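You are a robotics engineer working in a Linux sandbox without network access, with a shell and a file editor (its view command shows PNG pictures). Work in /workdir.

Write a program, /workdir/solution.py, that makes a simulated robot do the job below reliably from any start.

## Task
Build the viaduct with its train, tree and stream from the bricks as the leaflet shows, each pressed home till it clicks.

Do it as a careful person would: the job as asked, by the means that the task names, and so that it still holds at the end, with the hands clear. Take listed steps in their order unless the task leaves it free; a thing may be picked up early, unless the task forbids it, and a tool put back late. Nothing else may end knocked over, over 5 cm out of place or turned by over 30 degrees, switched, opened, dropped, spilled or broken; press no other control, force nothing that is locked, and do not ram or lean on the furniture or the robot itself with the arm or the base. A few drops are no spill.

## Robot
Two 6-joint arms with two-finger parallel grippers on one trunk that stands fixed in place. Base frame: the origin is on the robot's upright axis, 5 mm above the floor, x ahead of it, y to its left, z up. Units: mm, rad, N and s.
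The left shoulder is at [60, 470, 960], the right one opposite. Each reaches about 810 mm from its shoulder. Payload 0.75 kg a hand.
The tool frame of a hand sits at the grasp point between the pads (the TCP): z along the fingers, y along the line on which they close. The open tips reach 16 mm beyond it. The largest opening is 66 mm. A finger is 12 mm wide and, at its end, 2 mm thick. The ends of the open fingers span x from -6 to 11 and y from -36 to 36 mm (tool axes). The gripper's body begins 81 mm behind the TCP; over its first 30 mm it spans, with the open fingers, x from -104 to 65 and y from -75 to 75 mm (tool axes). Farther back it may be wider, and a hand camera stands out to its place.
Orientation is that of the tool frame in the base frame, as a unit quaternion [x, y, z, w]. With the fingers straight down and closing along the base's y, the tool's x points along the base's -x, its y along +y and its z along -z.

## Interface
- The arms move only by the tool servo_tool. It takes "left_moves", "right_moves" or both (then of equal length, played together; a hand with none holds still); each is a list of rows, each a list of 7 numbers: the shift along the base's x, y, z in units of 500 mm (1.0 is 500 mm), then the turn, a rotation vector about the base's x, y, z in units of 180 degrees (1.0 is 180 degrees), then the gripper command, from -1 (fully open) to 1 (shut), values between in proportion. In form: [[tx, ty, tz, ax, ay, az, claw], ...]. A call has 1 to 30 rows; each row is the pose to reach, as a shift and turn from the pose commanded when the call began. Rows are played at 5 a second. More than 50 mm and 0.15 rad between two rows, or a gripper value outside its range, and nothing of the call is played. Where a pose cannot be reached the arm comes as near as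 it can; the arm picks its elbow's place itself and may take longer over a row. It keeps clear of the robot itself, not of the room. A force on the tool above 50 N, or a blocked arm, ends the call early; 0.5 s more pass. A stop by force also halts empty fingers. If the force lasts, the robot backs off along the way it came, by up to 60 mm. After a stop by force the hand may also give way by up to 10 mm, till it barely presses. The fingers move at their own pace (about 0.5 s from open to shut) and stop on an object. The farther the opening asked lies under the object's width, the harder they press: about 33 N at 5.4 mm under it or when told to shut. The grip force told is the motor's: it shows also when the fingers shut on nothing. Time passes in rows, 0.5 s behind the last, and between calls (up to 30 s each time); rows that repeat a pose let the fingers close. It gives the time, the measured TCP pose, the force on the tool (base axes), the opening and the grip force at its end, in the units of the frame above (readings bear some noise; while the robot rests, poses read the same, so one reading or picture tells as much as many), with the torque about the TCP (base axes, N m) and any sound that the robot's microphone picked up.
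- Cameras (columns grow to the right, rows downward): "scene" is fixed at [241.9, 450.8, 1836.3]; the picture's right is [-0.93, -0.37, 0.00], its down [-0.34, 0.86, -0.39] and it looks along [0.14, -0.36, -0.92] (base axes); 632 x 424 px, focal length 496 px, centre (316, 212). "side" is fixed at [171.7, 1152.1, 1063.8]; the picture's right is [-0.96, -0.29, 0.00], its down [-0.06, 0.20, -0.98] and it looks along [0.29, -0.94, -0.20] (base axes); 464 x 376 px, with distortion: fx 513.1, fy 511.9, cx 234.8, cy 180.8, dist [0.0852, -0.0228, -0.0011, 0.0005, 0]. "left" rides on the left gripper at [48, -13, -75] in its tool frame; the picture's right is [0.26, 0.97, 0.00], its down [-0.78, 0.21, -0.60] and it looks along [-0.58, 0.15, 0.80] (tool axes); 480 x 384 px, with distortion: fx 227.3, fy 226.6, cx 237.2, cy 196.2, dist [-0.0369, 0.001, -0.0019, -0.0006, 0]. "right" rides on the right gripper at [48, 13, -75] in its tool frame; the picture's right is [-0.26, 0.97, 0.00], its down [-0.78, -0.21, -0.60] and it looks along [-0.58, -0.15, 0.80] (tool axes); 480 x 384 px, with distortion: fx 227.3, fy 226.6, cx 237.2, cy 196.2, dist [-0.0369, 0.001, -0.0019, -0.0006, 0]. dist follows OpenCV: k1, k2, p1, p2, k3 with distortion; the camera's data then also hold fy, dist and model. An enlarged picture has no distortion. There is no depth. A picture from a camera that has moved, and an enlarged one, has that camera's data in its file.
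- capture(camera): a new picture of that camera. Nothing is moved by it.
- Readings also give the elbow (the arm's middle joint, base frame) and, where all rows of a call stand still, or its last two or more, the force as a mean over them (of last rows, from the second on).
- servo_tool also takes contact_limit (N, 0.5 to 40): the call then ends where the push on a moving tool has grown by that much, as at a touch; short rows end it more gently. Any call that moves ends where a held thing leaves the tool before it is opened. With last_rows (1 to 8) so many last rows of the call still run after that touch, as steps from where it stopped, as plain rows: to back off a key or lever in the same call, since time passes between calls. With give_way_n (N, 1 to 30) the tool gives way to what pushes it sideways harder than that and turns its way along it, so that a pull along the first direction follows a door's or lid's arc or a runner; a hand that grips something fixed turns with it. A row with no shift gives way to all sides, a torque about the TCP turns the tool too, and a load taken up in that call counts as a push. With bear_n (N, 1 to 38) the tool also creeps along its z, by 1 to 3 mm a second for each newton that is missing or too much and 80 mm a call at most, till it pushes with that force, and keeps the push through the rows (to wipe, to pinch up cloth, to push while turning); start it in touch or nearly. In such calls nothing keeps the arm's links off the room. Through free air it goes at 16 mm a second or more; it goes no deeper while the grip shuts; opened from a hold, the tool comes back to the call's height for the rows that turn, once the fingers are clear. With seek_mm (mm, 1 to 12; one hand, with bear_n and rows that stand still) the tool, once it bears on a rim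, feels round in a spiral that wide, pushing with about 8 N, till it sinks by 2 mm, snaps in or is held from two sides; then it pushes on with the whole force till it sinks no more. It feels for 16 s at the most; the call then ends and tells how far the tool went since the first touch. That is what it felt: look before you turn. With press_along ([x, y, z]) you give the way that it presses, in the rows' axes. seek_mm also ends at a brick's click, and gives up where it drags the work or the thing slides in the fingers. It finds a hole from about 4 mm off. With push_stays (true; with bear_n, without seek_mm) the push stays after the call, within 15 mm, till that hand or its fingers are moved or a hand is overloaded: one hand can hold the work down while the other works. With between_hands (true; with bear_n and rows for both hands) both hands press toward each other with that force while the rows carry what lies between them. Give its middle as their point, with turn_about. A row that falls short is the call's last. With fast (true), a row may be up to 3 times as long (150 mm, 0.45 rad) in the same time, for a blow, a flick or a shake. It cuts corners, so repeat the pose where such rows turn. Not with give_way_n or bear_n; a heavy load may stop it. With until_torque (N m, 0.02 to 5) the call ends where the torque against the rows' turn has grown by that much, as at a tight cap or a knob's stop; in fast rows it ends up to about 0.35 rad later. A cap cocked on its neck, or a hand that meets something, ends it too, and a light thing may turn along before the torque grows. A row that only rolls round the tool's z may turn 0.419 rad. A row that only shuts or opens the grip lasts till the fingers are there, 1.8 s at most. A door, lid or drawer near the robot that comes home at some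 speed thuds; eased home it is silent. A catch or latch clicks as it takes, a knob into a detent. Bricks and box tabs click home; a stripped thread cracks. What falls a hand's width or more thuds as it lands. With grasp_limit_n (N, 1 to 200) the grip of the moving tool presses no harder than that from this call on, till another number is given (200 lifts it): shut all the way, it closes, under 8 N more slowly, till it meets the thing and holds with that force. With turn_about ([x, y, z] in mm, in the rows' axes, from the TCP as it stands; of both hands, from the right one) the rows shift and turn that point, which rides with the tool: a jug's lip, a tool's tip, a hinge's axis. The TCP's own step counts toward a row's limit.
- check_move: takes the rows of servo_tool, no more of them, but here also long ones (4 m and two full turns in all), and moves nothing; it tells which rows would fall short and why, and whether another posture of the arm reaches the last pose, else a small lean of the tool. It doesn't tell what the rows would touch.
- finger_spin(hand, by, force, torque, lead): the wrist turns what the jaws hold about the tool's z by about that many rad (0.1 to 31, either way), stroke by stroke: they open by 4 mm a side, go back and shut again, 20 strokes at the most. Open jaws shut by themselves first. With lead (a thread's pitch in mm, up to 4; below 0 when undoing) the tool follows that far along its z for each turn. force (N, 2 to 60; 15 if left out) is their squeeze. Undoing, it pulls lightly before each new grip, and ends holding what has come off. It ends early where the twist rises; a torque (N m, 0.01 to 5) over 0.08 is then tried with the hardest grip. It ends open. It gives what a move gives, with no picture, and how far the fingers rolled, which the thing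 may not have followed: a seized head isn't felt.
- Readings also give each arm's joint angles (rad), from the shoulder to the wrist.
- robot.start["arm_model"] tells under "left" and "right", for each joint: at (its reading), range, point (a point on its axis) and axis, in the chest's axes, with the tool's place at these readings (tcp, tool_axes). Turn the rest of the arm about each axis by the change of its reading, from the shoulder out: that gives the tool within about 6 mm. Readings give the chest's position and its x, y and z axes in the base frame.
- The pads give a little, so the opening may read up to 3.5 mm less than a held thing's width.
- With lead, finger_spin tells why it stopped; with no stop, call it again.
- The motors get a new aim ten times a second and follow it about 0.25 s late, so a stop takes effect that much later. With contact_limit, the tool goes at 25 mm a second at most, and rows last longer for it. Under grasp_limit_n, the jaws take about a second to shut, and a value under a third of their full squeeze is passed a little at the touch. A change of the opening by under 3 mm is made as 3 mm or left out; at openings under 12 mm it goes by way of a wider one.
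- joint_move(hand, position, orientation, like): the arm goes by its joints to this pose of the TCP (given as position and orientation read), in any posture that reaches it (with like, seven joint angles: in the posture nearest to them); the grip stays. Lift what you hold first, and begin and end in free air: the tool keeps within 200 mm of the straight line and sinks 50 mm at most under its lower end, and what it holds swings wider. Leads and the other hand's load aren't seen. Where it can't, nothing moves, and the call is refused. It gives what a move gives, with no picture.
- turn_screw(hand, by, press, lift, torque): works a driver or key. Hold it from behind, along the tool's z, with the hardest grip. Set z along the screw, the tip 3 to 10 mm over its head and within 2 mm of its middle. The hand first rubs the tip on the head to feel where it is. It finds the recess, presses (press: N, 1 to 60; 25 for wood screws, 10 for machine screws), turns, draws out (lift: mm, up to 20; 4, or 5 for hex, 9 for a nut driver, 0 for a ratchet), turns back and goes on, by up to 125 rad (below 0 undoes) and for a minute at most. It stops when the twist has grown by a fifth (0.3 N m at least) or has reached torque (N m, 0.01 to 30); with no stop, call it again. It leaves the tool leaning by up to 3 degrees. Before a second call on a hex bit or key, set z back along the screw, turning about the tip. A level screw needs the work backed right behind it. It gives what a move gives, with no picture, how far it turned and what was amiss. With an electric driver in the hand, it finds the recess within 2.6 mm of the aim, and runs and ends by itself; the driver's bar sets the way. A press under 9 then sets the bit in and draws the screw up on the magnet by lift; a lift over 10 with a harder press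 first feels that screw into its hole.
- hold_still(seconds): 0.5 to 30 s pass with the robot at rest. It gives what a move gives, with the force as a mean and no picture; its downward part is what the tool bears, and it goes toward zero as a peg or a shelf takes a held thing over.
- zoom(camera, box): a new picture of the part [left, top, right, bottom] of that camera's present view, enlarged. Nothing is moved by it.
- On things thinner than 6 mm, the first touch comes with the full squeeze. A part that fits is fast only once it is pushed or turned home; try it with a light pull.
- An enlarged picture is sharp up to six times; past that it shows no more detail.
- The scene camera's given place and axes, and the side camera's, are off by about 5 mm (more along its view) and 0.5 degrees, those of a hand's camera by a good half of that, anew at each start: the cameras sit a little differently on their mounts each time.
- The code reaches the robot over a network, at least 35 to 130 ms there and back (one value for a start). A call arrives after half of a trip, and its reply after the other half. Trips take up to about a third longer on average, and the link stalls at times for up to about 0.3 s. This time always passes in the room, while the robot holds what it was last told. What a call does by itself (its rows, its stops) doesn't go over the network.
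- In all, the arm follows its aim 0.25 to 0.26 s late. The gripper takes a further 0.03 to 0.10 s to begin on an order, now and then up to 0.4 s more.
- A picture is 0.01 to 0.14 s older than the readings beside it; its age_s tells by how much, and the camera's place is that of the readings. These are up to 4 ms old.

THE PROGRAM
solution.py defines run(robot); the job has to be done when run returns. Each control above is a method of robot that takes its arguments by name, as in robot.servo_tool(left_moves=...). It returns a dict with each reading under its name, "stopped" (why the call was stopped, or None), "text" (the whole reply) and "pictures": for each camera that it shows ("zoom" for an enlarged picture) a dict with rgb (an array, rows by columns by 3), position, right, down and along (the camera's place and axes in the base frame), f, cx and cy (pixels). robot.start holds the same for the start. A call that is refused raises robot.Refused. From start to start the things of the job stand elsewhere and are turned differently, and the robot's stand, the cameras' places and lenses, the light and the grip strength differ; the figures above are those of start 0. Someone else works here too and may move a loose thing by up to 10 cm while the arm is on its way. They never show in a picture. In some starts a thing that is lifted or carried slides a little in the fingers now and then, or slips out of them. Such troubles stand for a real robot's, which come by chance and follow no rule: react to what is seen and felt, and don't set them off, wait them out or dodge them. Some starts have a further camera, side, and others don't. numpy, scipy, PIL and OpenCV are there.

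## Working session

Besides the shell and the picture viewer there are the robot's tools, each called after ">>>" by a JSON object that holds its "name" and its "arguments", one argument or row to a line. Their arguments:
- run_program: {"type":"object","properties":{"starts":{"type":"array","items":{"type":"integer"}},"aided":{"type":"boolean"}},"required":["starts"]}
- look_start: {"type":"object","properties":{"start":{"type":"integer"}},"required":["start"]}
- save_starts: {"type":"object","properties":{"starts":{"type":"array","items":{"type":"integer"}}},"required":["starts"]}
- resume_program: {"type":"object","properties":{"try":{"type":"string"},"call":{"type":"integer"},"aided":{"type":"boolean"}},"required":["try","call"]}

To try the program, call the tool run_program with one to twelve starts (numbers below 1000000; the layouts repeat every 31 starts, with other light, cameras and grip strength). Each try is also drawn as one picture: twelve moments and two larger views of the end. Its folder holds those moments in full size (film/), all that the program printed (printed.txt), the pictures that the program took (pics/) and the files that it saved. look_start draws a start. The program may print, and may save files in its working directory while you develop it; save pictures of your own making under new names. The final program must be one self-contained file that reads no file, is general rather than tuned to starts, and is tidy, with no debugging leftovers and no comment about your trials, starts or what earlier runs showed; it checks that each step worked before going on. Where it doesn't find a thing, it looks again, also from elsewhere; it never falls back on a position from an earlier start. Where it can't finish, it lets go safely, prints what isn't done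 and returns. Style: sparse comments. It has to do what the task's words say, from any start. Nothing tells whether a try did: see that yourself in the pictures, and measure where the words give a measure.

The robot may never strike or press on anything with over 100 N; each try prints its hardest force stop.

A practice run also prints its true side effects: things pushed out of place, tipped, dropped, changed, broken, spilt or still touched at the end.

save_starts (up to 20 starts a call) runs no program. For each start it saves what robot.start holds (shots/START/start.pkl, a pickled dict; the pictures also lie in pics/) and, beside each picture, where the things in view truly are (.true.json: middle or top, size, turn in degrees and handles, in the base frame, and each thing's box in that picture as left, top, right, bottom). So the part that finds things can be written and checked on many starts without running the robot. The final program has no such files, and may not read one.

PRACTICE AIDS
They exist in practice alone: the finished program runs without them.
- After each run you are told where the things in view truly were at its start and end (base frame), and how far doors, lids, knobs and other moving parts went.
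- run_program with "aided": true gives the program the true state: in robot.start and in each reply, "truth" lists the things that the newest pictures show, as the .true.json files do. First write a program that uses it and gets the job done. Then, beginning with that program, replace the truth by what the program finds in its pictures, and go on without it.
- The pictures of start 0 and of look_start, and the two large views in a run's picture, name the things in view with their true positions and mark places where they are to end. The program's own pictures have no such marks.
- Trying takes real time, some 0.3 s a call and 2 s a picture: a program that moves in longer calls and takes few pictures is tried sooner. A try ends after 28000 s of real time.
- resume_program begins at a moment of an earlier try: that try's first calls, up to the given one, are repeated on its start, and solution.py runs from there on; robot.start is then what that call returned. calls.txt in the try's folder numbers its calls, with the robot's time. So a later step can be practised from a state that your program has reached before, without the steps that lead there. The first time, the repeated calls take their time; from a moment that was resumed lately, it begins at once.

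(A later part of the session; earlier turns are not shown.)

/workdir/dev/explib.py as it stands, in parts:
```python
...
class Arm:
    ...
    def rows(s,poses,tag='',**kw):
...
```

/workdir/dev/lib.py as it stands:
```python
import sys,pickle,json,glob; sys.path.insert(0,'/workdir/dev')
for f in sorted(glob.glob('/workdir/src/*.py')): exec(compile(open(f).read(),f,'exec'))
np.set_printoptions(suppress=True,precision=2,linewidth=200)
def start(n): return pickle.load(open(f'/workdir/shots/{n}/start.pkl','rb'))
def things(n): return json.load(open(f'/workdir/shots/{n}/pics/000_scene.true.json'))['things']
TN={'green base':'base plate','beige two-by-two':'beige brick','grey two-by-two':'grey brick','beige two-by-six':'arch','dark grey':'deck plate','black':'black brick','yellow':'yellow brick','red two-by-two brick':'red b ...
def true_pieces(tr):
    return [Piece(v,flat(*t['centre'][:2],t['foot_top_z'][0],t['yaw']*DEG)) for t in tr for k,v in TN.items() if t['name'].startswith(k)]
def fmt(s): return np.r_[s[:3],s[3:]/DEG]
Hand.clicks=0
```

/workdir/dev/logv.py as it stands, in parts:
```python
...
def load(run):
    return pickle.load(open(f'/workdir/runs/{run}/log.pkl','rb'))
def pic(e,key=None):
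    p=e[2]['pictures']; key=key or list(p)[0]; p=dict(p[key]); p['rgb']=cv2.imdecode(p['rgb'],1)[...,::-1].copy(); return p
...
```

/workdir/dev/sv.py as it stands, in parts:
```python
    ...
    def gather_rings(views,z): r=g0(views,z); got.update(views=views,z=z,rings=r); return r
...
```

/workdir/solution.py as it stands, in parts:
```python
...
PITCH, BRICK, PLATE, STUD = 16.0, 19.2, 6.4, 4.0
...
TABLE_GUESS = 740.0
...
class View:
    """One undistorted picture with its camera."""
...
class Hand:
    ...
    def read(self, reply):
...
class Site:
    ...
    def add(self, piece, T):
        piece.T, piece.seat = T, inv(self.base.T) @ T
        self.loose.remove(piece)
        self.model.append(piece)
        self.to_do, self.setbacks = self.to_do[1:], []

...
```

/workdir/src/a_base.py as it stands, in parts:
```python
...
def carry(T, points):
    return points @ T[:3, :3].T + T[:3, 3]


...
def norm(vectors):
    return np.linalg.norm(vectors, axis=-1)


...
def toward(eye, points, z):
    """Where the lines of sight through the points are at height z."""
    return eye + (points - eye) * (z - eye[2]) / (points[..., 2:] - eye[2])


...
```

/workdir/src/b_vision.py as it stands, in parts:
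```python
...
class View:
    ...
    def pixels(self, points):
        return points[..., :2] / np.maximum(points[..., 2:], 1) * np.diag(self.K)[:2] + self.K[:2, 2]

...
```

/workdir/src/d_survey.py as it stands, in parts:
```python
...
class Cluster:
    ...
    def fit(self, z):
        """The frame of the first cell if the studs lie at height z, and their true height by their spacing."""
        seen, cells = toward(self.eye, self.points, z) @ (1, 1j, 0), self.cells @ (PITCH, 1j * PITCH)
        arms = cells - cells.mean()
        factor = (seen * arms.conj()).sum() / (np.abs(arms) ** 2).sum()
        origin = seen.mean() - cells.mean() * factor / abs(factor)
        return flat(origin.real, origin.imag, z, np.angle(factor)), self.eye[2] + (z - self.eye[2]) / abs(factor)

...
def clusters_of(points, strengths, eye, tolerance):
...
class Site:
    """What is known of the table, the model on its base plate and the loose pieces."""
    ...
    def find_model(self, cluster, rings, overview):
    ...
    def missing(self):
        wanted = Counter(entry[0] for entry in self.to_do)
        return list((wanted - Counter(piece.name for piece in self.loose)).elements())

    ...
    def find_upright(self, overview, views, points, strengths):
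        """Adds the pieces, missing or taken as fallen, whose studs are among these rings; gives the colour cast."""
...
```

```bash
cd /workdir && python3 dev/st.py 480 029_start113 226 233 281 && cat src/e_sight.py
```

```text
# ---------------------------------------------------------------- close looks

def in_sight(view, camera, studs, blockers, margin=1.0):
    rim = rims(studs)
    seen = view.shows(carry(inv(camera), rim)).all(1)
    for piece in blockers:
        seen[seen] = ~piece.hides(camera[:3, 3], rim[seen], margin).any(1)
    return seen


def lattice_offset(studs, rings, strengths):
    """The small turn and shift that lays most of the studs on rings."""
    middle = studs.mean(0) * (1, 1, 0)
    step = 1.2 / max(norm((studs - middle)[:, :2]).max(), PITCH / 2)
    i, j = np.nonzero(np.abs(studs[:, None, 2] - rings[:, 2]) < 1)
    bins, best = np.arange(-12.5, 13), (0, np.eye(4))
    nearness = 1 - 0.01 * norm(grid(bins[1:] - 0.5, bins[1:] - 0.5)).reshape(25, 25)
    for yaw in np.arange(-7, 8) * step:
        turn = shift(*middle) @ flat(0, 0, 0, yaw) @ shift(*-middle)
        votes = np.histogram2d(*(rings[j] - carry(turn, studs[i])).T[:2], bins, weights=strengths[j])[0]
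        votes = cv2.GaussianBlur(votes, (0, 0), 1.3, borderType=cv2.BORDER_CONSTANT) * nearness * (1 - 0.2 * abs(yaw))
        if votes.max() > best[0]:
            best = votes.max(), shift(*np.array(np.unravel_index(votes.argmax(), votes.shape)) - 12) @ turn
    return best[1]


def open_studs(body):
    """The studs of a group of pieces that no piece covers, in the frame of the first."""
    studs = np.vstack([carry(piece.T, piece.studs) for piece in body])
    covered = np.any([piece.distance(studs + (0, 0, 1)) < 0 for piece in body], 0)
    return carry(inv(body[0].T), studs[~covered])


def sight(hand, view, body, others, leap=1):
    """Finds a rigid group of pieces, up to so many studs off, in a picture; corrects it and the hand's errors."""
    frame = body[0].T
    M, H = hand.expect(frame)
    studs, underside = open_studs(body), carry(frame, piece_points(body[0]))
    leaning = body[0].name != "base plate" and any(other.distance(underside).min() < 1.5 for other in others)

    def visible(offset):
        for piece in body:
            piece.T = frame @ offset @ piece.seat
        return in_sight(view, hand.camera(), carry(frame @ offset, studs), body + others)

    def rings_round(offset, points, margin):
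        levels = [points[np.abs(points[:, 2] - z) < 0.5] for z in np.unique(points[:, 2].round(1))]
        found = [view.rings(M @ offset, p[0, 2], p.min(0)[:2] - margin, p.max(0)[:2] + margin) for p in levels]
        if sum(len(strengths) for _, strengths in found) < 2:
            raise Trouble(f"no studs where the {body[0].name} should be")
        return tuple(np.concatenate(part) for part in zip(*found))

    def score(offset):
        met, seen = cKDTree(rings).query(carry(offset, studs))[0] < 2.5, visible(offset)
        return np.sum(met * (0.5 + seen) - 0.5 * seen) - np.sqrt(met.sum()) * min(norm(offset[:2, 3]) / 40, 0.4)

    try:
        expected = studs[visible(np.eye(4))]
        rings, strengths = rings_round(np.eye(4), expected, 44 if leap else 16)
        offset, steps = lattice_offset(expected, rings, strengths), np.arange(-leap - 1, leap + 2) * PITCH
        options = [offset @ shift(*step) for step in grid(steps, steps)]
        offset = max(options, key=score) if leap else min(options, key=lambda T: norm(carry(T, expected) - expected).sum())
        six = untwist(offset)
        prior = H @ hand.doubt @ H.T + spread(1.5, 1.5, 0.1, 0.001, 0.001, 0.03) + leaning * spread(4, 4, 6, 0.2, 0.2, 0.1)
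        if six @ inv(prior) @ six > 14:
            prior += spread(20, 20, 0, 0, 0, 0.3)
        for reach in (3.5, 1.0):
            expected = studs[visible(twist(six))]
            rings = rings_round(twist(six), expected, 12)[0]
            distance, nearest = cKDTree(rings).query(expected)
            met = distance < reach
            if met.sum() < max(min(3, len(studs)), 0.45 * len(expected)) or norm(offset[:2, 3]) > 1.7 * PITCH:
                raise Trouble(f"the {body[0].name} is not where it was")
            marks = stud_marks(expected[met], view.pixels(carry(M @ twist(six), rings[nearest[met]])))
            six, covariance = fit_pose(view, M, marks, prior, six)
        hand.learn(H, prior, six, covariance)
        found = hand.camera() @ M @ twist(six)
        frame = found if leaning else flat(*found[:2, 3], frame[2, 3], yaw_of(found))
        return M @ twist(six)
    finally:
        for piece in body:
            piece.T = frame @ piece.seat


def fit_piece(view, M, piece, prior, blockers=()):
    """The full pose in the camera of one piece that lies near M, from its studs and edges; and how well it fits."""
    rings, strengths = view.rings(M, piece.top, -piece.half - 14, piece.half + 14, least=0.5)
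    studs = piece.studs[in_sight(view, piece.T @ inv(M), carry(piece.T, piece.studs), blockers)]
    marks, six, clearness = np.zeros((0, 8)), np.zeros(6), np.zeros(0)
    if len(rings) and len(studs):
        slides = grid(np.arange(-7, 7.1), np.arange(-7, 7.1), [0])
        distance, nearest = cKDTree(rings).query(studs + slides[:, None])
        best = (strengths[nearest] ** 2 * np.exp(-(distance / 2.5) ** 2)).sum(1).argmax()
        met = distance[best] < 3.5
        marks = stud_marks(studs[met], view.pixels(carry(M, rings[nearest[best, met]])))
        six = fit_pose(view, M, marks, prior)[0]
        clearness = np.tile(strengths[nearest[best, met]], 2) / (2 * len(studs))
    eye = inv(M @ twist(six))[:3, 3]
    points, directions = piece.edges(eye)
    seen = view.shows(carry(M @ twist(six), points))
    for stud in piece.studs:
        seen &= ~blocked(eye, points, stud - (5, 5, STUD), stud + (5, 5, 0.3))
    for other in blockers:
        seen &= ~other.hides(carry(piece.T, eye), carry(piece.T, points))
    for reach in (2.0, 1.0, 0.6):
        edges = edge_marks(view, M @ twist(six), points[seen], directions[seen], reach)
        six = fit_pose(view, M, np.r_[marks, edges], prior, six, (4, 2, 1.5))[0]
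    M = M @ twist(six)
    on_studs, on_edges = (np.exp(-(misfit(view, M, part) / 0.35) ** 2) for part in (marks, edges))
    return M, (on_studs @ clearness + on_edges.sum() / max(seen.sum(), 10)) / 2


def search_piece(view, M, piece, prior, changes, blockers=(), lead=0.03):
    """Like fit_piece; where that fits badly, it also starts from changed poses, which must win by some lead."""
    found, quality = fit_piece(view, M, piece, prior, blockers)
    if quality > GOOD_FIT and norm((found - M)[:3, 3]) < 1:
        return found, quality
    other = max((fit_piece(view, M @ change, piece, prior, blockers) for change in changes), key=lambda f: f[1])[0]
    other, other_quality = fit_piece(view, other, piece, prior, blockers)
    return other if other_quality > quality + lead else found, max(quality, other_quality)


def measure_hold(hand, view):
    """How the held piece lies in the fingers, and how well that fits the picture."""
    view, piece, hold = copy(view), hand.held, hand.hold
    view.clear = np.ones_like(view.clear)
    axes = np.kron(np.eye(2), hold[:3, :3])
    prior = axes.T @ spread(1, 0.7, 1, 0.03, 0.05, 0.1 if piece.kind.shape == "round" else 0.02) @ axes
    changes = [inv(hold) @ twist((0, 0, z, 0, lean, 0)) @ hold for z, lean in grid((-3, 0, 3), np.arange(-2, 3) * 0.13)]
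    M, quality = search_piece(view, inv(hand.mount) @ hold, piece, prior, changes)
    return hand.mount @ M, quality


def sight_all(hand, views, site):
    """Learns the hand's errors from the pattern of the pieces, however large those errors are."""
    middle, view, level = shift(*hand.tip()[:2, 3], site.table), views[0], site.table + BRICK - 2
    M, H = hand.expect(middle)
    prior = H @ hand.doubt @ H.T + spread(1, 1, 0.3, 0.003, 0.003, 0.005)
    for each in views:
        each.T = hand.camera()
    rings, strengths = gather_rings(views, level)
    pixels, tree = view.pixels(carry(inv(view.T), rings)), cKDTree(rings)
    groups = [carry(inv(middle) @ piece.T, piece.studs) for piece in site.model + site.loose]
    studs, counts = np.vstack(groups), np.concatenate([np.full(len(group), len(group)) for group in groups])

    def grown(piece, T):
        """How well all pieces fit if this one is what appears at T; and the fit."""
        seen, fit, seed = inv(view.T) @ T @ inv(piece.T) @ middle, (None,), (piece.T - middle)[:3, 3]
        for radius in (norm(piece.half), 90, 160, 400, 400):
            miss, nearest = tree.query(view.on_plane(inv(view.T), view.pixels(carry(seen, studs)), level))
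            met = (miss < 5) & (norm((studs - seed)[:, :2]) < radius)
            marks = stud_marks(studs[met], pixels[nearest[met]], 0.7 * counts[met] ** 0.5)
            fit = fit_pose(view, M, marks, prior, fit[0], (20, 4, 2))
            seen = M @ twist(fit[0])
        return (1 - miss[met] / 5) @ counts[met] ** -0.5, fit

    clusters = sorted(clusters_of(rings, strengths, view.T[:3, 3], 0.16), key=lambda c: -c.strengths.sum())
    score, fit = max((grown(piece, T) for cluster in clusters[:6] for piece in site.loose
                      for T in cluster.placements(piece, site.table)
                      if norm((T - piece.T)[:3, 3]) < 90 and T[:2, 0] @ piece.T[:2, 0] > np.cos(16 * DEG)),
                     key=lambda result: result[0], default=(0, None))
    if score < 9:
        raise Trouble(f"the {hand.side} camera does not recognise the pieces")
    hand.learn(H, prior, *fit)
```

View /workdir/pics/m.png

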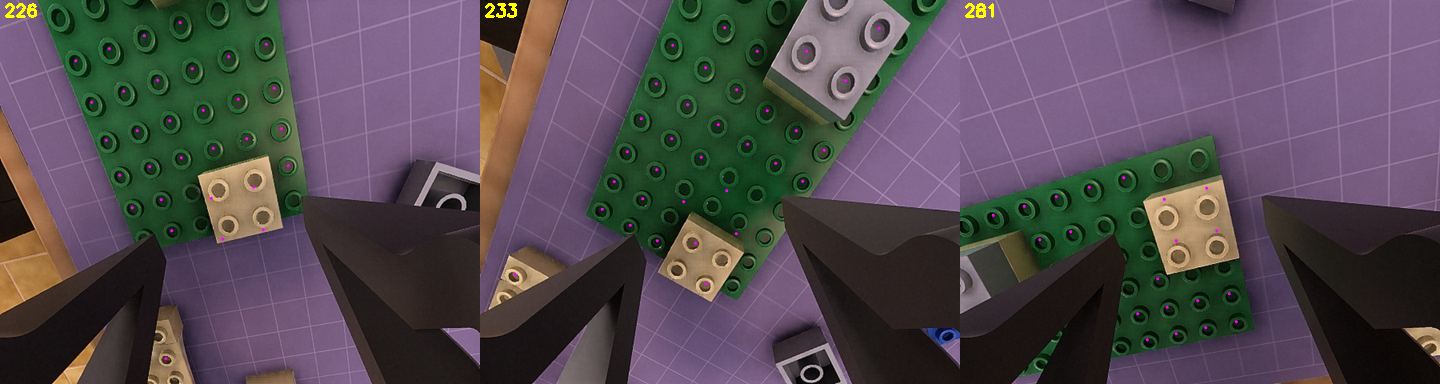

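```bash
cd /workdir && for s in 111 116 114 112; do python3 dev/tr.py 029_start$s | cut -c1-260 | head -22; done
```

```text
--- 029_start111
 survey 19/19 | 7 4 4
#93 lift l grey c6.3 ln28 o4 !click, pop P18 o1 g-0.3/0.4 !click P18 g-0.4/0.5 | 4
#138 lift l grey c9.4 ln35 DROP #149 T:it slipped out of the fingers survey 14/14 | 9 4 6
#231 lift l deck plate c0.9 ln-0 o4 !click P24 !pop g0.3/0.3 !click P18 g1.3/0.8 |
#256 lift l deck plate c1.1 ln-0 DROP #266 T:it slipped out of the fingers -blue survey 9/10 -blue -blue -blue -blue -blue -blue |
#324 lift l deck plate c1.1 ln-0 o3 #335 T:something is in the way -blue survey 9/10 -blue -blue -blue -blue -blue -blue |
#397 lift l deck plate c3.7 ln10 o3 #408 T:something is in the way -blue survey 9/10 -blue -blue -blue -blue -blue -blue |
#470 lift l deck plate c3.7 ln-0 o3 #481 T:something is in the way -blue survey 9/10 -blue -blue -blue -blue -blue -blue |
#543 lift l deck plate c5.8 ln-12 o3 #555 T:something is in the way -blue survey 9/10 -blue -blue -blue -blue -blue -blue |
#616 lift l deck plate c6.0 ln-12 o3 #627 T:something is in the way -blue survey 9/10 -blue -blue -blue -blue -blue -blue |
#689 lift l deck plate c6.9 ln20 o7 #708 T:something is in the way -blue survey 9/10 -blue -blue -blue -blue -blue -blue |
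#769 lift l deck plate c4.1 ln-0 o9 #792 T:something is in the way survey 10/10 | R
#821 #821 T:none is seen within reach survey 10/10 | "
#848 RuntimeError: stuck END real=1866 |
--- 029_start116
 -white fallen white [502. -29.] [ 0. 0. -1.] survey 19/19 | 4
#56 lift r beige c7.5 ln28 o3 #68 T:something is in the way -white survey 18/18 | R 4 4 6 13
#196 lift r grey c3.6 ln20 DROP #208 T:it slipped out of the fingers -white survey 14/14 | 13 4 6 10
#330 lift l deck plate c1.1 ln-0 o2 DROP2 #343 T:it slipped out of the fingers -black,white survey 9/10 -black -black -black -black -black -black |
#402 lift l deck plate c1.2 ln-0 o3 #413 T:something is in the way -black,white survey 9/10 -black -black -black -black -black -black |
#474 lift l deck plate c3.6 ln10 o6 #493 T:the model has moved !click -black,white survey 9/10 -black -black -black -black -black -black |
#555 S(-3 -0 -0 0 0 -6) lift l deck plate c1.5 ln-0 o6 !pop o2 !click o4 #586 T:it does not find its studs -black,white survey 9/10 -black -black -black -black -black -black |
#649 lift l deck plate c1.8 ln10 o5 #667 T:the model has moved !click, thud, thud, thud stopped in row 26 (left hand): the force on the tool passed its limit at 58  #670 T:stopped in row 26 (left hand): the force on the to !thud, thud, thud !stopped in row 5 (
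--- 029_start114
 survey 19/19 | 4pf 6pf
#86 lift r beige c1.9 ln-12 DROP #97 T:it slipped out of the fingers -beige survey 17/17 |
#114 #116 T:the beige brick is not where it was -beige fallen beige [400. -25.] [ 0. 0. -1.] survey 17/17 |
#140 S(6 2 3 2 -0 -0) | 5
#161 #164 T:no studs where the grey brick should be survey 16/16 | 5 4pf
#225 lift r grey c1.7 ln-0 o22 !click P18 g0.2/0.3 |
#279 lift l arch c4.8 ln-12 DROP #290 T:it slipped out of the fingers -arch survey 13/13 |
#307 #309 T:the arch is not where it was -arch fallen arch [301. 123.] [0. 1. 0.] survey 13/13 |
#333 lift l arch c32.3 ln38 -arch fallen arch [451. 43.] [1. 0. 0.] survey 13/13 |
#366 lift l arch c9.9 ln35 survey 13/13 | 5
#411 lift r arch c3.9 ln20 o15 !pop P18 o1 g0.7/0.3 !click P18 g0.4/0.3 P24 g0.8/0.4 P24 g0.7/0.7 P30 g0.9/0.5 P30 g1.0/1.0 | 4 8
#534 lift l deck plate c4.5 ln10 DROP #546 T:it slipped out of the fingers survey 9/9 |
#563 drag l deck plate c1.5 ln5 | 8
#594 lift l yellow c0.7 ln-0 o25 P22 o4 P22 o3 P22 o7 P22 o1 g-0.1/1.1 !click P18 g0.4/1.0 | 7pf R 8pf
#764 lift l red slope c4.0 ln-0 DROP #775 T:it slipped out of the fingers -red s survey 5/5 |
#792 #794 T:no studs where the red slope should be -red s survey 4/5 -red s -red s -red s -red s -red s -red s |
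#851 #851 T:none is seen within reach -red s survey 4/5 -red s -red s -red s -red s -red s -red s | "
#966 RuntimeError: stuck END real=2031 |
--- 029_start112
 survey 19/19 | 5 5pf
#74 lift r beige c2.5 ln-12 DROP2 #84 T:it slipped out of the fingers -beige survey 17/17 | 4
#118 #121 T:no studs where the grey brick should be survey 16/16 | 14pf 5pf 5pf
#235 lift l arch c5.1 ln20 DROP #250 T:it slipped out of the fingers -arch survey 13/13 |
#264 #266 T:the arch is not where it was -arch fallen arch [354. 94.] [ 0. 0. -1.] survey 13/13 |
#287 lift l arch c17.3 ln-37 -arch fallen arch [466. 281.] [ 0. 0. -1.] survey 13/13 |
#317 lift l arch c15.2 ln51 survey 13/13 | 6pf 7 4pf 4pf
#440 lift l deck plate c5.4 ln-12 DROP #451 T:it slipped out of the fingers -deck survey 9/9 |
#465 #467 T:the studs seen belong to another piece -deck fallen deck [441. 34.] [ 0. 0. -1.] survey 9/9 |
#488 lift l deck plate c23.8 ln-0 -deck fallen deck [451. 196.] [ 0. 0. -1.] survey 9/9 |
#520 lift l deck plate c14.6 ln49 survey 9/9 | 5pf
#568 lift l yellow c2.0 ln-12 o4 P22 o4 P22 o5 P22 o1 g0.6/1.3 !click P18 g0.9/1.6 | 7 7pf
#667 lift l red slope c4.1 ln-12 !thud DROP #679 T:it slipped out of the fingers -red s survey 5/5 |
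#693 lift l red slope c5.1 ln-0 #700 T:the fingers did not get hold of it -red s fallen red s [580. 22.] [-0.7 0. -0.7] survey 5/5 |
#722 lift l red slope c17.7 ln41 survey 5/5 | 5pf 4
#790 lift l blue plate c6.6 ln20 !thud, thud, thud DROP #801 T:it slipped out of the fingers -blue survey 3/3 |
#815 S(-17 16 -0 0 0 0) |
#817 drag l base plate c34.7 ln15 -blue survey 3/3 |
#837 #839 T:the blue plate is not where it was -blue fallen blue [257. 108.] [0. 1. 0.] survey 3/3 |
#860 lift r blue plate c32.3 ln48 #865 T:the fingers did not get hold of it -blue fallen blue [258. 102.] [0. 1. 0.] survey 3/3 |
#886 lift r blue plate c33.1 ln48 #891 T:the fingers did not get hold of it -blue fallen blue [258. 96.] [ 0. -1. 0.] survey 3/3 |
```

```bash
cd /workdir && cat dev/sv.py; python3 dev/st.py 480 029_start111 331 335 029_start116 409 
```

```text
# sv.py RUN[:k] ... : redo survey offline, draw top view with rings and names -> pics/m.png
exec(open('/workdir/dev/st.py').read())
def redo(arg):
    run,*k=arg.split(':'); L=load(run); got={}
    global gather_rings
    g0=gather_rings
    def gather_rings(views,z): r=g0(views,z); got.update(views=views,z=z,rings=r); return r
    if k:
        b=state(run,max(a for a in opened(run)[2] if a<=int(k[0]) and L[a-opened(run)[1]][0]=='capture'))[0]; s,r=b.site,b.robot
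    else:
        r=Replay(L); r.k=[i for i,e in enumerate(L) if e[0]=='capture'][0]-1; s=Site(TABLE_GUESS)
    try: s.survey(r)
    except Trouble as e: print(e)
    gather_rings=g0; return s,got
def top(s,got,low=(220,-380),high=(760,560),step=.7):
    low,high=np.array(low),np.array(high); z=got['z']; im=None
    for v in got['views']:
        a=v.from_above(v.rgb,inv(v.T),z,low,high,step); m=v.from_above(np.pad(v.clear[1:-1,1:-1],1),inv(v.T),z,low,high,step)>.99
        im=a*0 if im is None else im; im[m]=a[m]
    im=np.ascontiguousarray(im.transpose(1,0,2)[::-1,::-1]); px=lambda p:tuple(int(a) for a in ((high-p[:2])/step)[::-1]); eye=v.T[:3,3]
    for p,w in zip(*got['rings']): cv2.circle(im,px(p),3 if w>.6 else 2,(255,0,255) if w>.6 else (0,255,255),-1)
    for p in s.loose+s.model[:1]:
        if p.T is None: continue
        c=carry(p.T,np.array([[-1,-1,1],[1,-1,1],[1,1,1],[-1,1,1]])*np.r_[p.half,p.height]); c=eye+(c-eye)*(z-eye[2])/(c[:,2:]-eye[2])
        cv2.polylines(im,[np.array([px(a) for a in c])],True,(255,255,0)); cv2.putText(im,p.name[:7],px(c.mean(0)+(28,20,0)),0,.55,(255,255,255),2)
    return im
if sys.argv[0].endswith('sv.py'):
    cv2.imwrite('/workdir/pics/m.png',np.vstack([top(*redo(a)) for a in sys.argv[1:]])[...,::-1])
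```

View /workdir/pics/m.png

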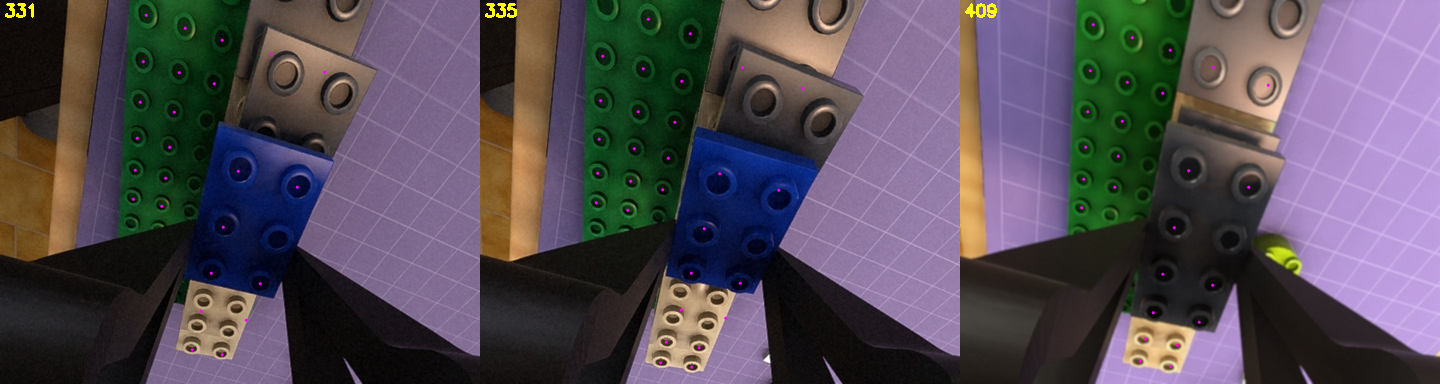

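```bash
cd /workdir; python3 dev/tr.py 029_start115 | cut -c1-200 | tail -12; python3 dev/sv.py 029_start111:280 029_start116:360; python3 - <<'E'
import cv2
im=cv2.imread('/workdir/pics/m.png'); cv2.imwrite('/workdir/pics/m.png',cv2.resize(im,None,fx=.7,fy=.7,interpolation=cv2.INTER_AREA))
E
```

```text
#323 #325 T:the studs seen belong to another piece -black survey 13/13 |
#343 #345 T:the arch is not where it was -black survey 13/13 | R 5
#393 #395 T:the arch is not where it was -black survey 12/12 |
#413 #415 T:the studs seen belong to another piece -black survey 12/12 |
#433 #435 T:the arch is not where it was -black survey 12/12 |
#453 #455 T:the studs seen belong to another piece -black survey 12/12 | "
#493 #495 T:the arch is not where it was -black survey 12/12 | "
#533 #535 T:the studs seen belong to another piece -black survey 12/12 |
#553 #555 T:the arch is not where it was -black survey 12/12 |
#573 #575 T:the studs seen belong to another piece -black survey 12/12 | " " " "
#673 #675 T:the arch is not where it was -black survey 12/12 |
#693 #695 T:the studs seen belong to another piece #695 T:setting the arch in place failed END real=1296 |
```

View /workdir/pics/m.png

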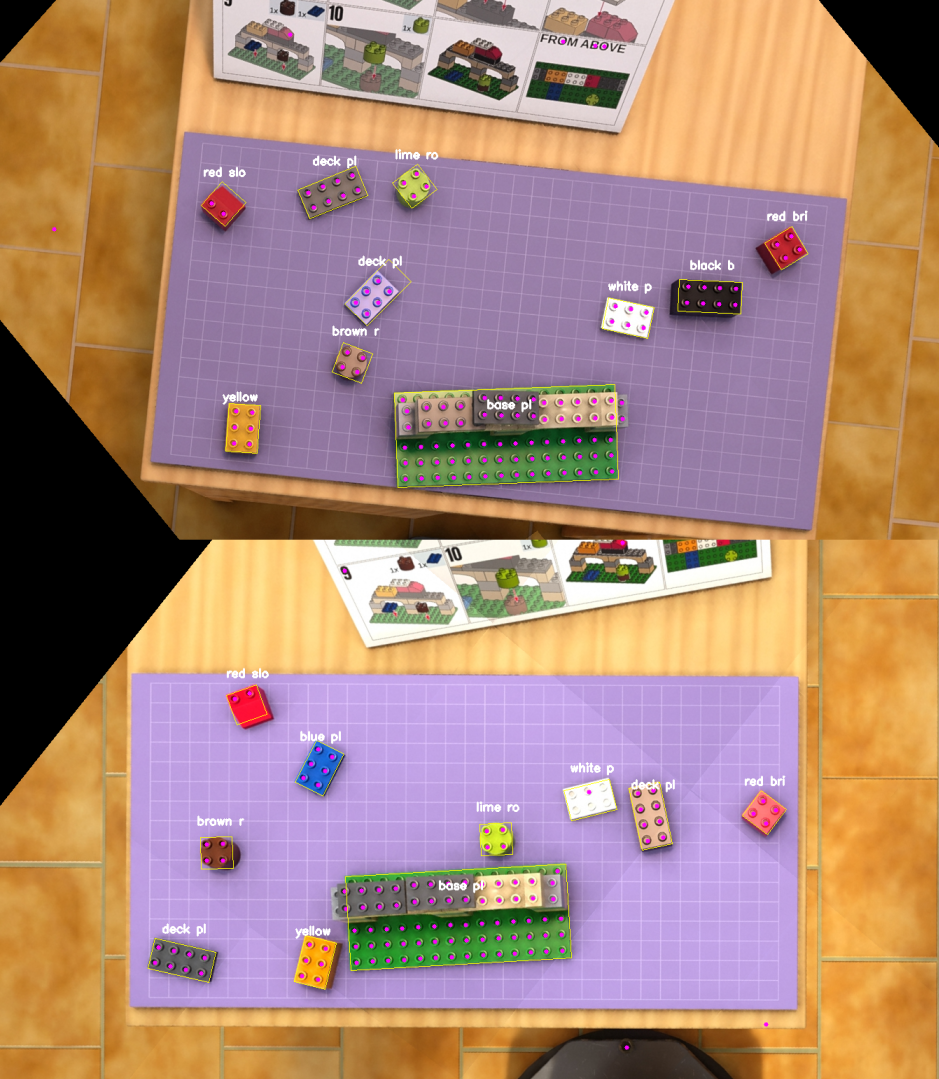

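```bash
cd /workdir && cat dev/t_sv.py; sed -n 1,75p src/b_vision.py; ls -d runs/*/log.pkl | wc -l
```

```text
# t_sv.py RUN.. : all logged surveys redone; prints missing names, riders and changed names
exec(open('/workdir/dev/sv.py').read().split("if sys.argv[0].endswith('sv.py')")[0])
def scene_zoom(r,box):
    if box is None: return View(r.zoom()['pictures']['zoom'])
    box=np.array(box); B=np.array([e[1]['box'] for e in Z]); return View(pic(Z[np.abs(B[:,:2]+B[:,2:]-box[:2]-box[2:]).max(1).argmin()]))
tiles=lambda *a:[None]*len(Z)
for run in sys.argv[1:]:
    L,K0,PK=opened(run); out=[]
    for i,e in enumerate(L):
        if e[0]!='capture': continue
        Z=L[i+1:next((j for j in range(i+1,len(L)) if L[j][0]!='zoom'),len(L))]
        try: s,_=redo(run if i+K0 not in PK else '%s:%d'%(run,i+K0))
        except Done as d: out.append('#%d %s'%(i+K0,d)); continue
        if i<10: Site.mat_colour=s.mat_colour
        nxt=[k for k in PK if k>i+K0]; old=state(run,min(nxt))[0].site.loose if nxt else []
        o=''.join(' -'+n for n in s.missing())+''.join(' %s:%s@%s'%(type(p).__name__,p.name,(inv(s.base.T)@p.T)[:3,3].round())+(str(p.inner[2,:3].round(1)) if p in s.fallen() else '') for p in s.loose if p.T[2,3]>s.table+1 or p in s.fallen())+''.join(' CHANGED '+p.name for p in old if not any(q.name==p.name and norm((p.T-q.T)[:2,3])<5 for q in s.loose))
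        if o and (not out or o not in out[-1]): out.append('#%d'%(i+K0)+o)
    if out: print(run,*out,sep=' | ')
    _cache.clear()
# ---------------------------------------------------------------- pictures

class View:
    """One undistorted picture with its camera."""

    def __init__(self, picture):
        self.rgb = picture["rgb"]
        self.K = np.array([[picture["f"], 0, picture["cx"] - 0.5],
                           [0, picture.get("fy", picture["f"]), picture["cy"] - 0.5], [0, 0, 1]])
        if "dist" in picture:
            self.rgb = cv2.undistort(self.rgb, self.K, np.array(picture["dist"], float))
        axes = np.c_[picture["right"], picture["down"], picture["along"]]
        self.T = pose(Rotation.from_matrix(axes).as_matrix(), picture["position"])
        self.log = np.log(self.rgb.astype(np.float32) + 15)
        self.size = np.array(self.rgb.shape[1::-1])
        self.clear = np.ones(self.rgb.shape[:2], np.float32)

    def pixels(self, points):
        return points[..., :2] / np.maximum(points[..., 2:], 1) * np.diag(self.K)[:2] + self.K[:2, 2]

    def on_plane(self, M, pixels, z):
        """Where pixels lie at height z of a frame whose pose in the camera is M."""
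        C = inv(M)
        rays = np.c_[pixels, np.ones(len(pixels))] @ (C[:3, :3] @ inv(self.K)).T
        return C[:3, 3] + rays * (z - C[2, 3]) / np.minimum(rays[:, 2:], -1e-3)

    def box(self, middle, zoom):
        """The part of the picture round a pixel that is enlarged so many times."""
        size = self.size / zoom
        corner = np.clip(middle - size / 2, 0, self.size - size)
        return [int(round(edge)) for edge in np.r_[corner, corner + size]]

    def scale(self, point):
        """Pixels to a millimetre at a point of the room."""
        return self.K[0, 0] / carry(inv(self.T), point)[2]

    def shows(self, points):
        return (sample(self.clear, self.pixels(points)) > 0.99) & (points[..., 2] > 20)

    def from_above(self, image, M, z, low, high, step):
        H = self.K @ M[:3] @ np.array([[step, 0, low[0]], [0, step, low[1]], [0, 0, z], [0, 0, 1]])
        size = tuple(int(n) for n in (np.array(high) - low) / step)
        return cv2.warpPerspective(image, H, size, flags=cv2.INTER_LINEAR | cv2.WARP_INVERSE_MAP,
                                   borderMode=cv2.BORDER_REPLICATE)

    def rings(self, M, z, low, high, step=1 / 3, least=0.55):
        """Tops of studs at height z within a rectangle of the frame M: places and strengths."""
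        tops = ring_score(self.from_above(self.log, M, z, low, high, step), step)
        # A stud's foot makes a second ring, nearer to the point under the camera.
        eye = inv(M)[:3, 3]
        part = STUD / (eye[2] - z + STUD)
        feet = cv2.warpAffine(tops, np.c_[np.eye(2) * (1 - part), (eye[:2] - low) / step * part], tops.shape[::-1],
                              flags=cv2.INTER_CUBIC | cv2.WARP_INVERSE_MAP)
        score = tops + 0.35 * feet
        highest = cv2.dilate(score, np.ones((int(10 / step) | 1,) * 2, np.uint8))
        j, i = np.array(np.nonzero(((score >= highest) & (score > least))[1:-1, 1:-1])) + 1
        x = i + vertex(score[j, i - 1], score[j, i], score[j, i + 1])
        y = j + vertex(score[j - 1, i], score[j, i], score[j + 1, i])
        points = np.c_[x * step + low[0], y * step + low[1], np.full(len(x), z)]
        whole = self.shows(carry(M, rims(points))).all(1)
        return points[whole], score[j, i][whole]

    def edge_near(self, pixels, normals, reach):
        """For each pixel, how far along its normal the best edge lies, and how strong it is."""
        offsets = np.arange(-reach - 1, reach + 1.1, 0.5)
        line = pixels[:, None] + offsets[:, None] * normals[:, None]
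        sideways = normals[:, None, ::-1] * (1, -1)
        profile = sum(sample(self.log, line + k * sideways) for k in (-2, -1, 0, 1, 2)) / 5
        strength = norm(profile[:, 3:] - profile[:, :-3])
        offsets = (offsets[3:] + offsets[:-3]) / 2
        inner = strength[:, 1:-1]
        peak = (inner >= strength[:, :-2]) & (inner >= strength[:, 2:])
        best = (peak * inner * np.exp(-(offsets[1:-1] / reach) ** 2)).argmax(1)
        rows = np.arange(len(best))
        fine = vertex(*(strength[rows, best + k] for k in range(3)))
97
```

```bash
cd /workdir && cat dev/lib.py dev/replay.py dev/spy.py; cat > dev/mk_id.py <<'E'
# first surveys -> /tmp/id.pkl : per start overview, views, rings, site
exec(open('/workdir/dev/sv.py').read().split("if sys.argv[0].endswith('sv.py')")[0])
import glob,os,re
os.makedirs('/tmp/id',exist_ok=True); seen=set()
for f in sorted(glob.glob('/workdir/runs/*/log.pkl'),reverse=True):
    run=f.split('/')[-2]; n=run.split('start')[1]
    if n in seen or int(run[:3])<15: continue
    if os.path.exists('/tmp/id/%s.pkl'%run): seen.add(n); continue
    L=load(run); caps=[i for i,e in enumerate(L) if e[0]=='capture']
    if not caps or caps[0]>10 or 'RESUME=None' not in open('/workdir/runs/%s/solution.py'%run).read(): continue
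    i=caps[0]; Z=L[i+1:next((j for j in range(i+1,len(L)) if L[j][0]!='zoom'),len(L))]
    Z=[e for e in Z if abs((e[1]['box'][2]-e[1]['box'][0])-(Z[0][1]['box'][2]-Z[0][1]['box'][0]))<3]
    views=[View(pic(e)) for e in Z]; rings=gather_rings(views,TABLE_GUESS+BRICK)
    pickle.dump((pic(L[i]),[pic(e) for e in Z],rings,L[i][2].get('truth')),open('/tmp/id/%s.pkl'%run,'wb')); seen.add(n)
print(len(seen))
E
time python3 dev/mk_id.py; python3 - <<'E'
import pickle
d=pickle.load(open('/tmp/id/029_start116.pkl','rb')); print(d[3][:2], [t['name'] for t in d[3]])
E
```

```text
import sys,pickle,json,glob; sys.path.insert(0,'/workdir/dev')
for f in sorted(glob.glob('/workdir/src/*.py')): exec(compile(open(f).read(),f,'exec'))
np.set_printoptions(suppress=True,precision=2,linewidth=200)
def start(n): return pickle.load(open(f'/workdir/shots/{n}/start.pkl','rb'))
def things(n): return json.load(open(f'/workdir/shots/{n}/pics/000_scene.true.json'))['things']
TN={'green base':'base plate','beige two-by-two':'beige brick','grey two-by-two':'grey brick','beige two-by-six':'arch','dark grey':'deck plate','black':'black brick','yellow':'yellow brick','red two-by-two brick':'red brick','red two-by-two sloped':'red slope'}
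def true_pieces(tr):
    return [Piece(v,flat(*t['centre'][:2],t['foot_top_z'][0],t['yaw']*DEG)) for t in tr for k,v in TN.items() if t['name'].startswith(k)]
def fmt(s): return np.r_[s[:3],s[3:]/DEG]
Hand.clicks=0
import sys; sys.path.insert(0,'/workdir/dev')
from logv import *
class Done(Exception): pass
def unpack(r):
    r=dict(r); r['pictures']={k:{**p,'rgb':cv2.imdecode(p['rgb'],1)[...,::-1].copy()} for k,p in r.get('pictures',{}).items()}; return r
class Replay:
    class Refused(Exception): pass
    def __init__(s,log,stop=None):
        s.full=log; s.start=unpack(log[0][2]); s.k=0; s.stop=stop or len(log)-1
    def __getattr__(s,name):
        def call(**kw):
            if s.k>=s.stop: raise Done()
            s.k+=1; e=s.full[s.k]
            if e[0]!=name: raise Done(f'diverged at {s.k}: {e[0]} vs {name}')
            return unpack(e[2])
        return call
import pickle, time
np.set_printoptions(suppress=True, linewidth=200, precision=2)
class Spy:
    def __init__(s, robot):
        s.robot = robot; s.start = robot.start; s.Refused = robot.Refused; s.log = [('start', {}, s.pack(robot.start), 0)]
    def pack(s, r):
        r = dict(r); r['pictures'] = {k: {**p, 'rgb': cv2.imencode('.jpg', p['rgb'][..., ::-1], [cv2.IMWRITE_JPEG_QUALITY, 95, cv2.IMWRITE_JPEG_SAMPLING_FACTOR, cv2.IMWRITE_JPEG_SAMPLING_FACTOR_444])[1]} for k, p in r.get('pictures', {}).items()}
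        return r
    def __getattr__(s, name):
        def call(**kw):
            t = time.time(); r = getattr(s.robot, name)(**kw); s.log.append((name, kw, s.pack(r), time.time() - t)); return r
        return call
    def save(s): pickle.dump(s.log, open('log.pkl', 'wb'))
    def peek(s, P, k=6, cam='side'):
        v = View(s.start['pictures'][cam]); u = v.pixels(carry(inv(v.T), np.array(P, float))); h = v.size / k / 2
        try: return s.zoom(camera=cam, box=[int(a) for a in np.r_[u - h, u + h]])
        except s.Refused as e: print('peek', e)
57
[{'name': 'green base plate', 'centre': [371.0, 91.0, 746.0], 'size': [224.0, 96.0, 11.0], 'yaw': 91.0, 'tilt': 0, 'foot_top_z': [741.0, 751.0]}, {'name': 'beige two-by-two brick', 'centre': [457.0, 260.0, 752.0], 'size': [32.0, 32.0, 23.0], 'yaw': 66.0, 'tilt': 0, 'foot_top_z': [741.0, 764.0]}] ['green base plate', 'beige two-by-two brick', 'beige two-by-two brick', 'beige two-by-two brick', 'grey two-by-two brick', 'grey two-by-two brick', 'grey two-by-two brick', 'beige two-by-six arch brick', 'beige two-by-six arch brick', 'dark grey two-by-four building plate', 'dark grey two-by-four building plate', 'dark grey two-by-four building plate', 'black two-by-four brick', 'yellow two-by-three brick', 'red two-by-two brick', 'red two-by-two sloped brick']
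real	0m42.234s
user	0m44.384s
sys	0m1.981s
```

```bash
cd /workdir && cat > dev/t_id.py <<'E'
# naming margins of all first surveys (dev/mk_id.py first); -d: also with one piece hidden
exec(open('/workdir/dev/sv.py').read().split("if sys.argv[0].endswith('sv.py')")[0])
import glob
from scipy.optimize import linear_sum_assignment as lsa
LASTC={}
def linear_sum_assignment(c): LASTC['c']=c.copy(); return lsa(c)
def first(f):
    ov,vs,(points,strengths),truth=pickle.load(open(f,'rb')); ov=View(ov); vs=[View(v) for v in vs]
    s=Site(TABLE_GUESS); eye,z=ov.T[:3,3],s.table+BRICK
    plate=max(clusters_of(points,strengths,eye,.07),key=lambda c:len(c.cells)); s.table=plate.fit(z)[1]-s.base.top
    s.find_model(plate,toward(eye,points,s.table+s.base.top),ov); names=s.missing()
    tint=s.find_upright(ov,vs,points,strengths); return s,ov,vs,tint,names,truth,points,strengths
if sys.argv[0].endswith('t_id.py'):
  out=[]
  for f in sorted(glob.glob('/tmp/id/*.pkl')):
    s,ov,vs,tint,names,truth,*_=first(f); c=LASTC['c']; I,K=lsa(c); best=c[I,K].sum(); ms=[]
    for i,k in zip(I,K):
        if c[i,k]==7: continue
        d=c.copy(); d[np.array(names)==names[i],k]=99; a,b=lsa(d); ms.append((d[a,b].sum()-best,names[i],[names[j] for j in a[b==k]]))
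    wrong=[t.name for t in true_pieces(truth or [])[1:] if not any(p.name==t.name and norm((p.T-t.T)[:2,3])<30 for p in s.loose)]
    m=min(x for x in ms if x[2]); out.append((round(m[0],1),f[8:-4],m[1],m[2][0],wrong,s.missing()))
  for o in sorted(out)[:14]+[o for o in out if o[4] or o[5]]: print(*o)
E
time python3 dev/t_id.py
```

```text
0.1 018_start3 black brick deck plate [] []
1.1 029_start116 black brick deck plate [] ['white plate']
1.2 029_start112 blue plate white plate [] []
1.3 029_start115 deck plate black brick [] []
1.5 029_start111 white plate blue plate [] []
1.6 026_start93 beige brick grey brick [] []
1.6 029_start110 beige brick lime round brick [] []
1.7 021_start61 black brick deck plate [] []
2.0 028_start92 beige brick grey brick [] []
2.2 021_start33 beige brick lime round brick [] []
2.2 028_start94 beige brick grey brick [] []
2.3 023_start80 beige brick brown round brick [] []
2.3 023_start87 beige brick grey brick [] []
2.4 024_start70 beige brick grey brick [] []
2.9 025_start76 beige brick grey brick [] ['white plate']
1.1 029_start116 black brick deck plate [] ['white plate']
real	2m17.668s
user	2m17.573s
sys	0m0.219s
```

```bash
cd /workdir && cat > dev/mk_id2.py <<'E'
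exec(open('/workdir/dev/t_id.py').read().split("if sys.argv[0].endswith('t_id.py')")[0])
D={}
for f in sorted(glob.glob('/tmp/id/*.pkl')):
    s,ov,vs,tint,names,truth,points,strengths=first(f); D[f]=(s.table,s.base.T,[(p.name,p.T) for p in s.loose],tint)
pickle.dump(D,open('/tmp/id_labels.pkl','wb'))
E
python3 dev/mk_id2.py; cat > dev/v_id.py <<'E'
exec(open('/workdir/dev/t_id.py').read().split("if sys.argv[0].endswith('t_id.py')")[0])
D=pickle.load(open('/tmp/id_labels.pkl','rb')); rows=[]
for r in sys.argv[1:]:
    f='/tmp/id/%s.pkl'%r; ov,vs,_,_=pickle.load(open(f,'rb')); vs=[View(v) for v in vs]; row=[]
    for n,T in D[f][2]:
        c=carry(T,np.array([0,0,12.])); v=min(vs,key=lambda v:np.abs(v.pixels(carry(inv(v.T),c))/v.size-.5).max())
        row.append(cv2.getRectSubPix(v.rgb,(80,80),tuple(v.pixels(carry(inv(v.T),c)))))
    rows.append(np.hstack(row+[0*row[0]]*(19-len(row))))
cv2.imwrite('/workdir/pics/m.png',np.vstack(rows)[...,::-1])
E
python3 dev/v_id.py 018_start3 029_start116 029_start112 029_start115 029_start111 026_start93 029_start110 028_start92
```

```text
(no output)
```

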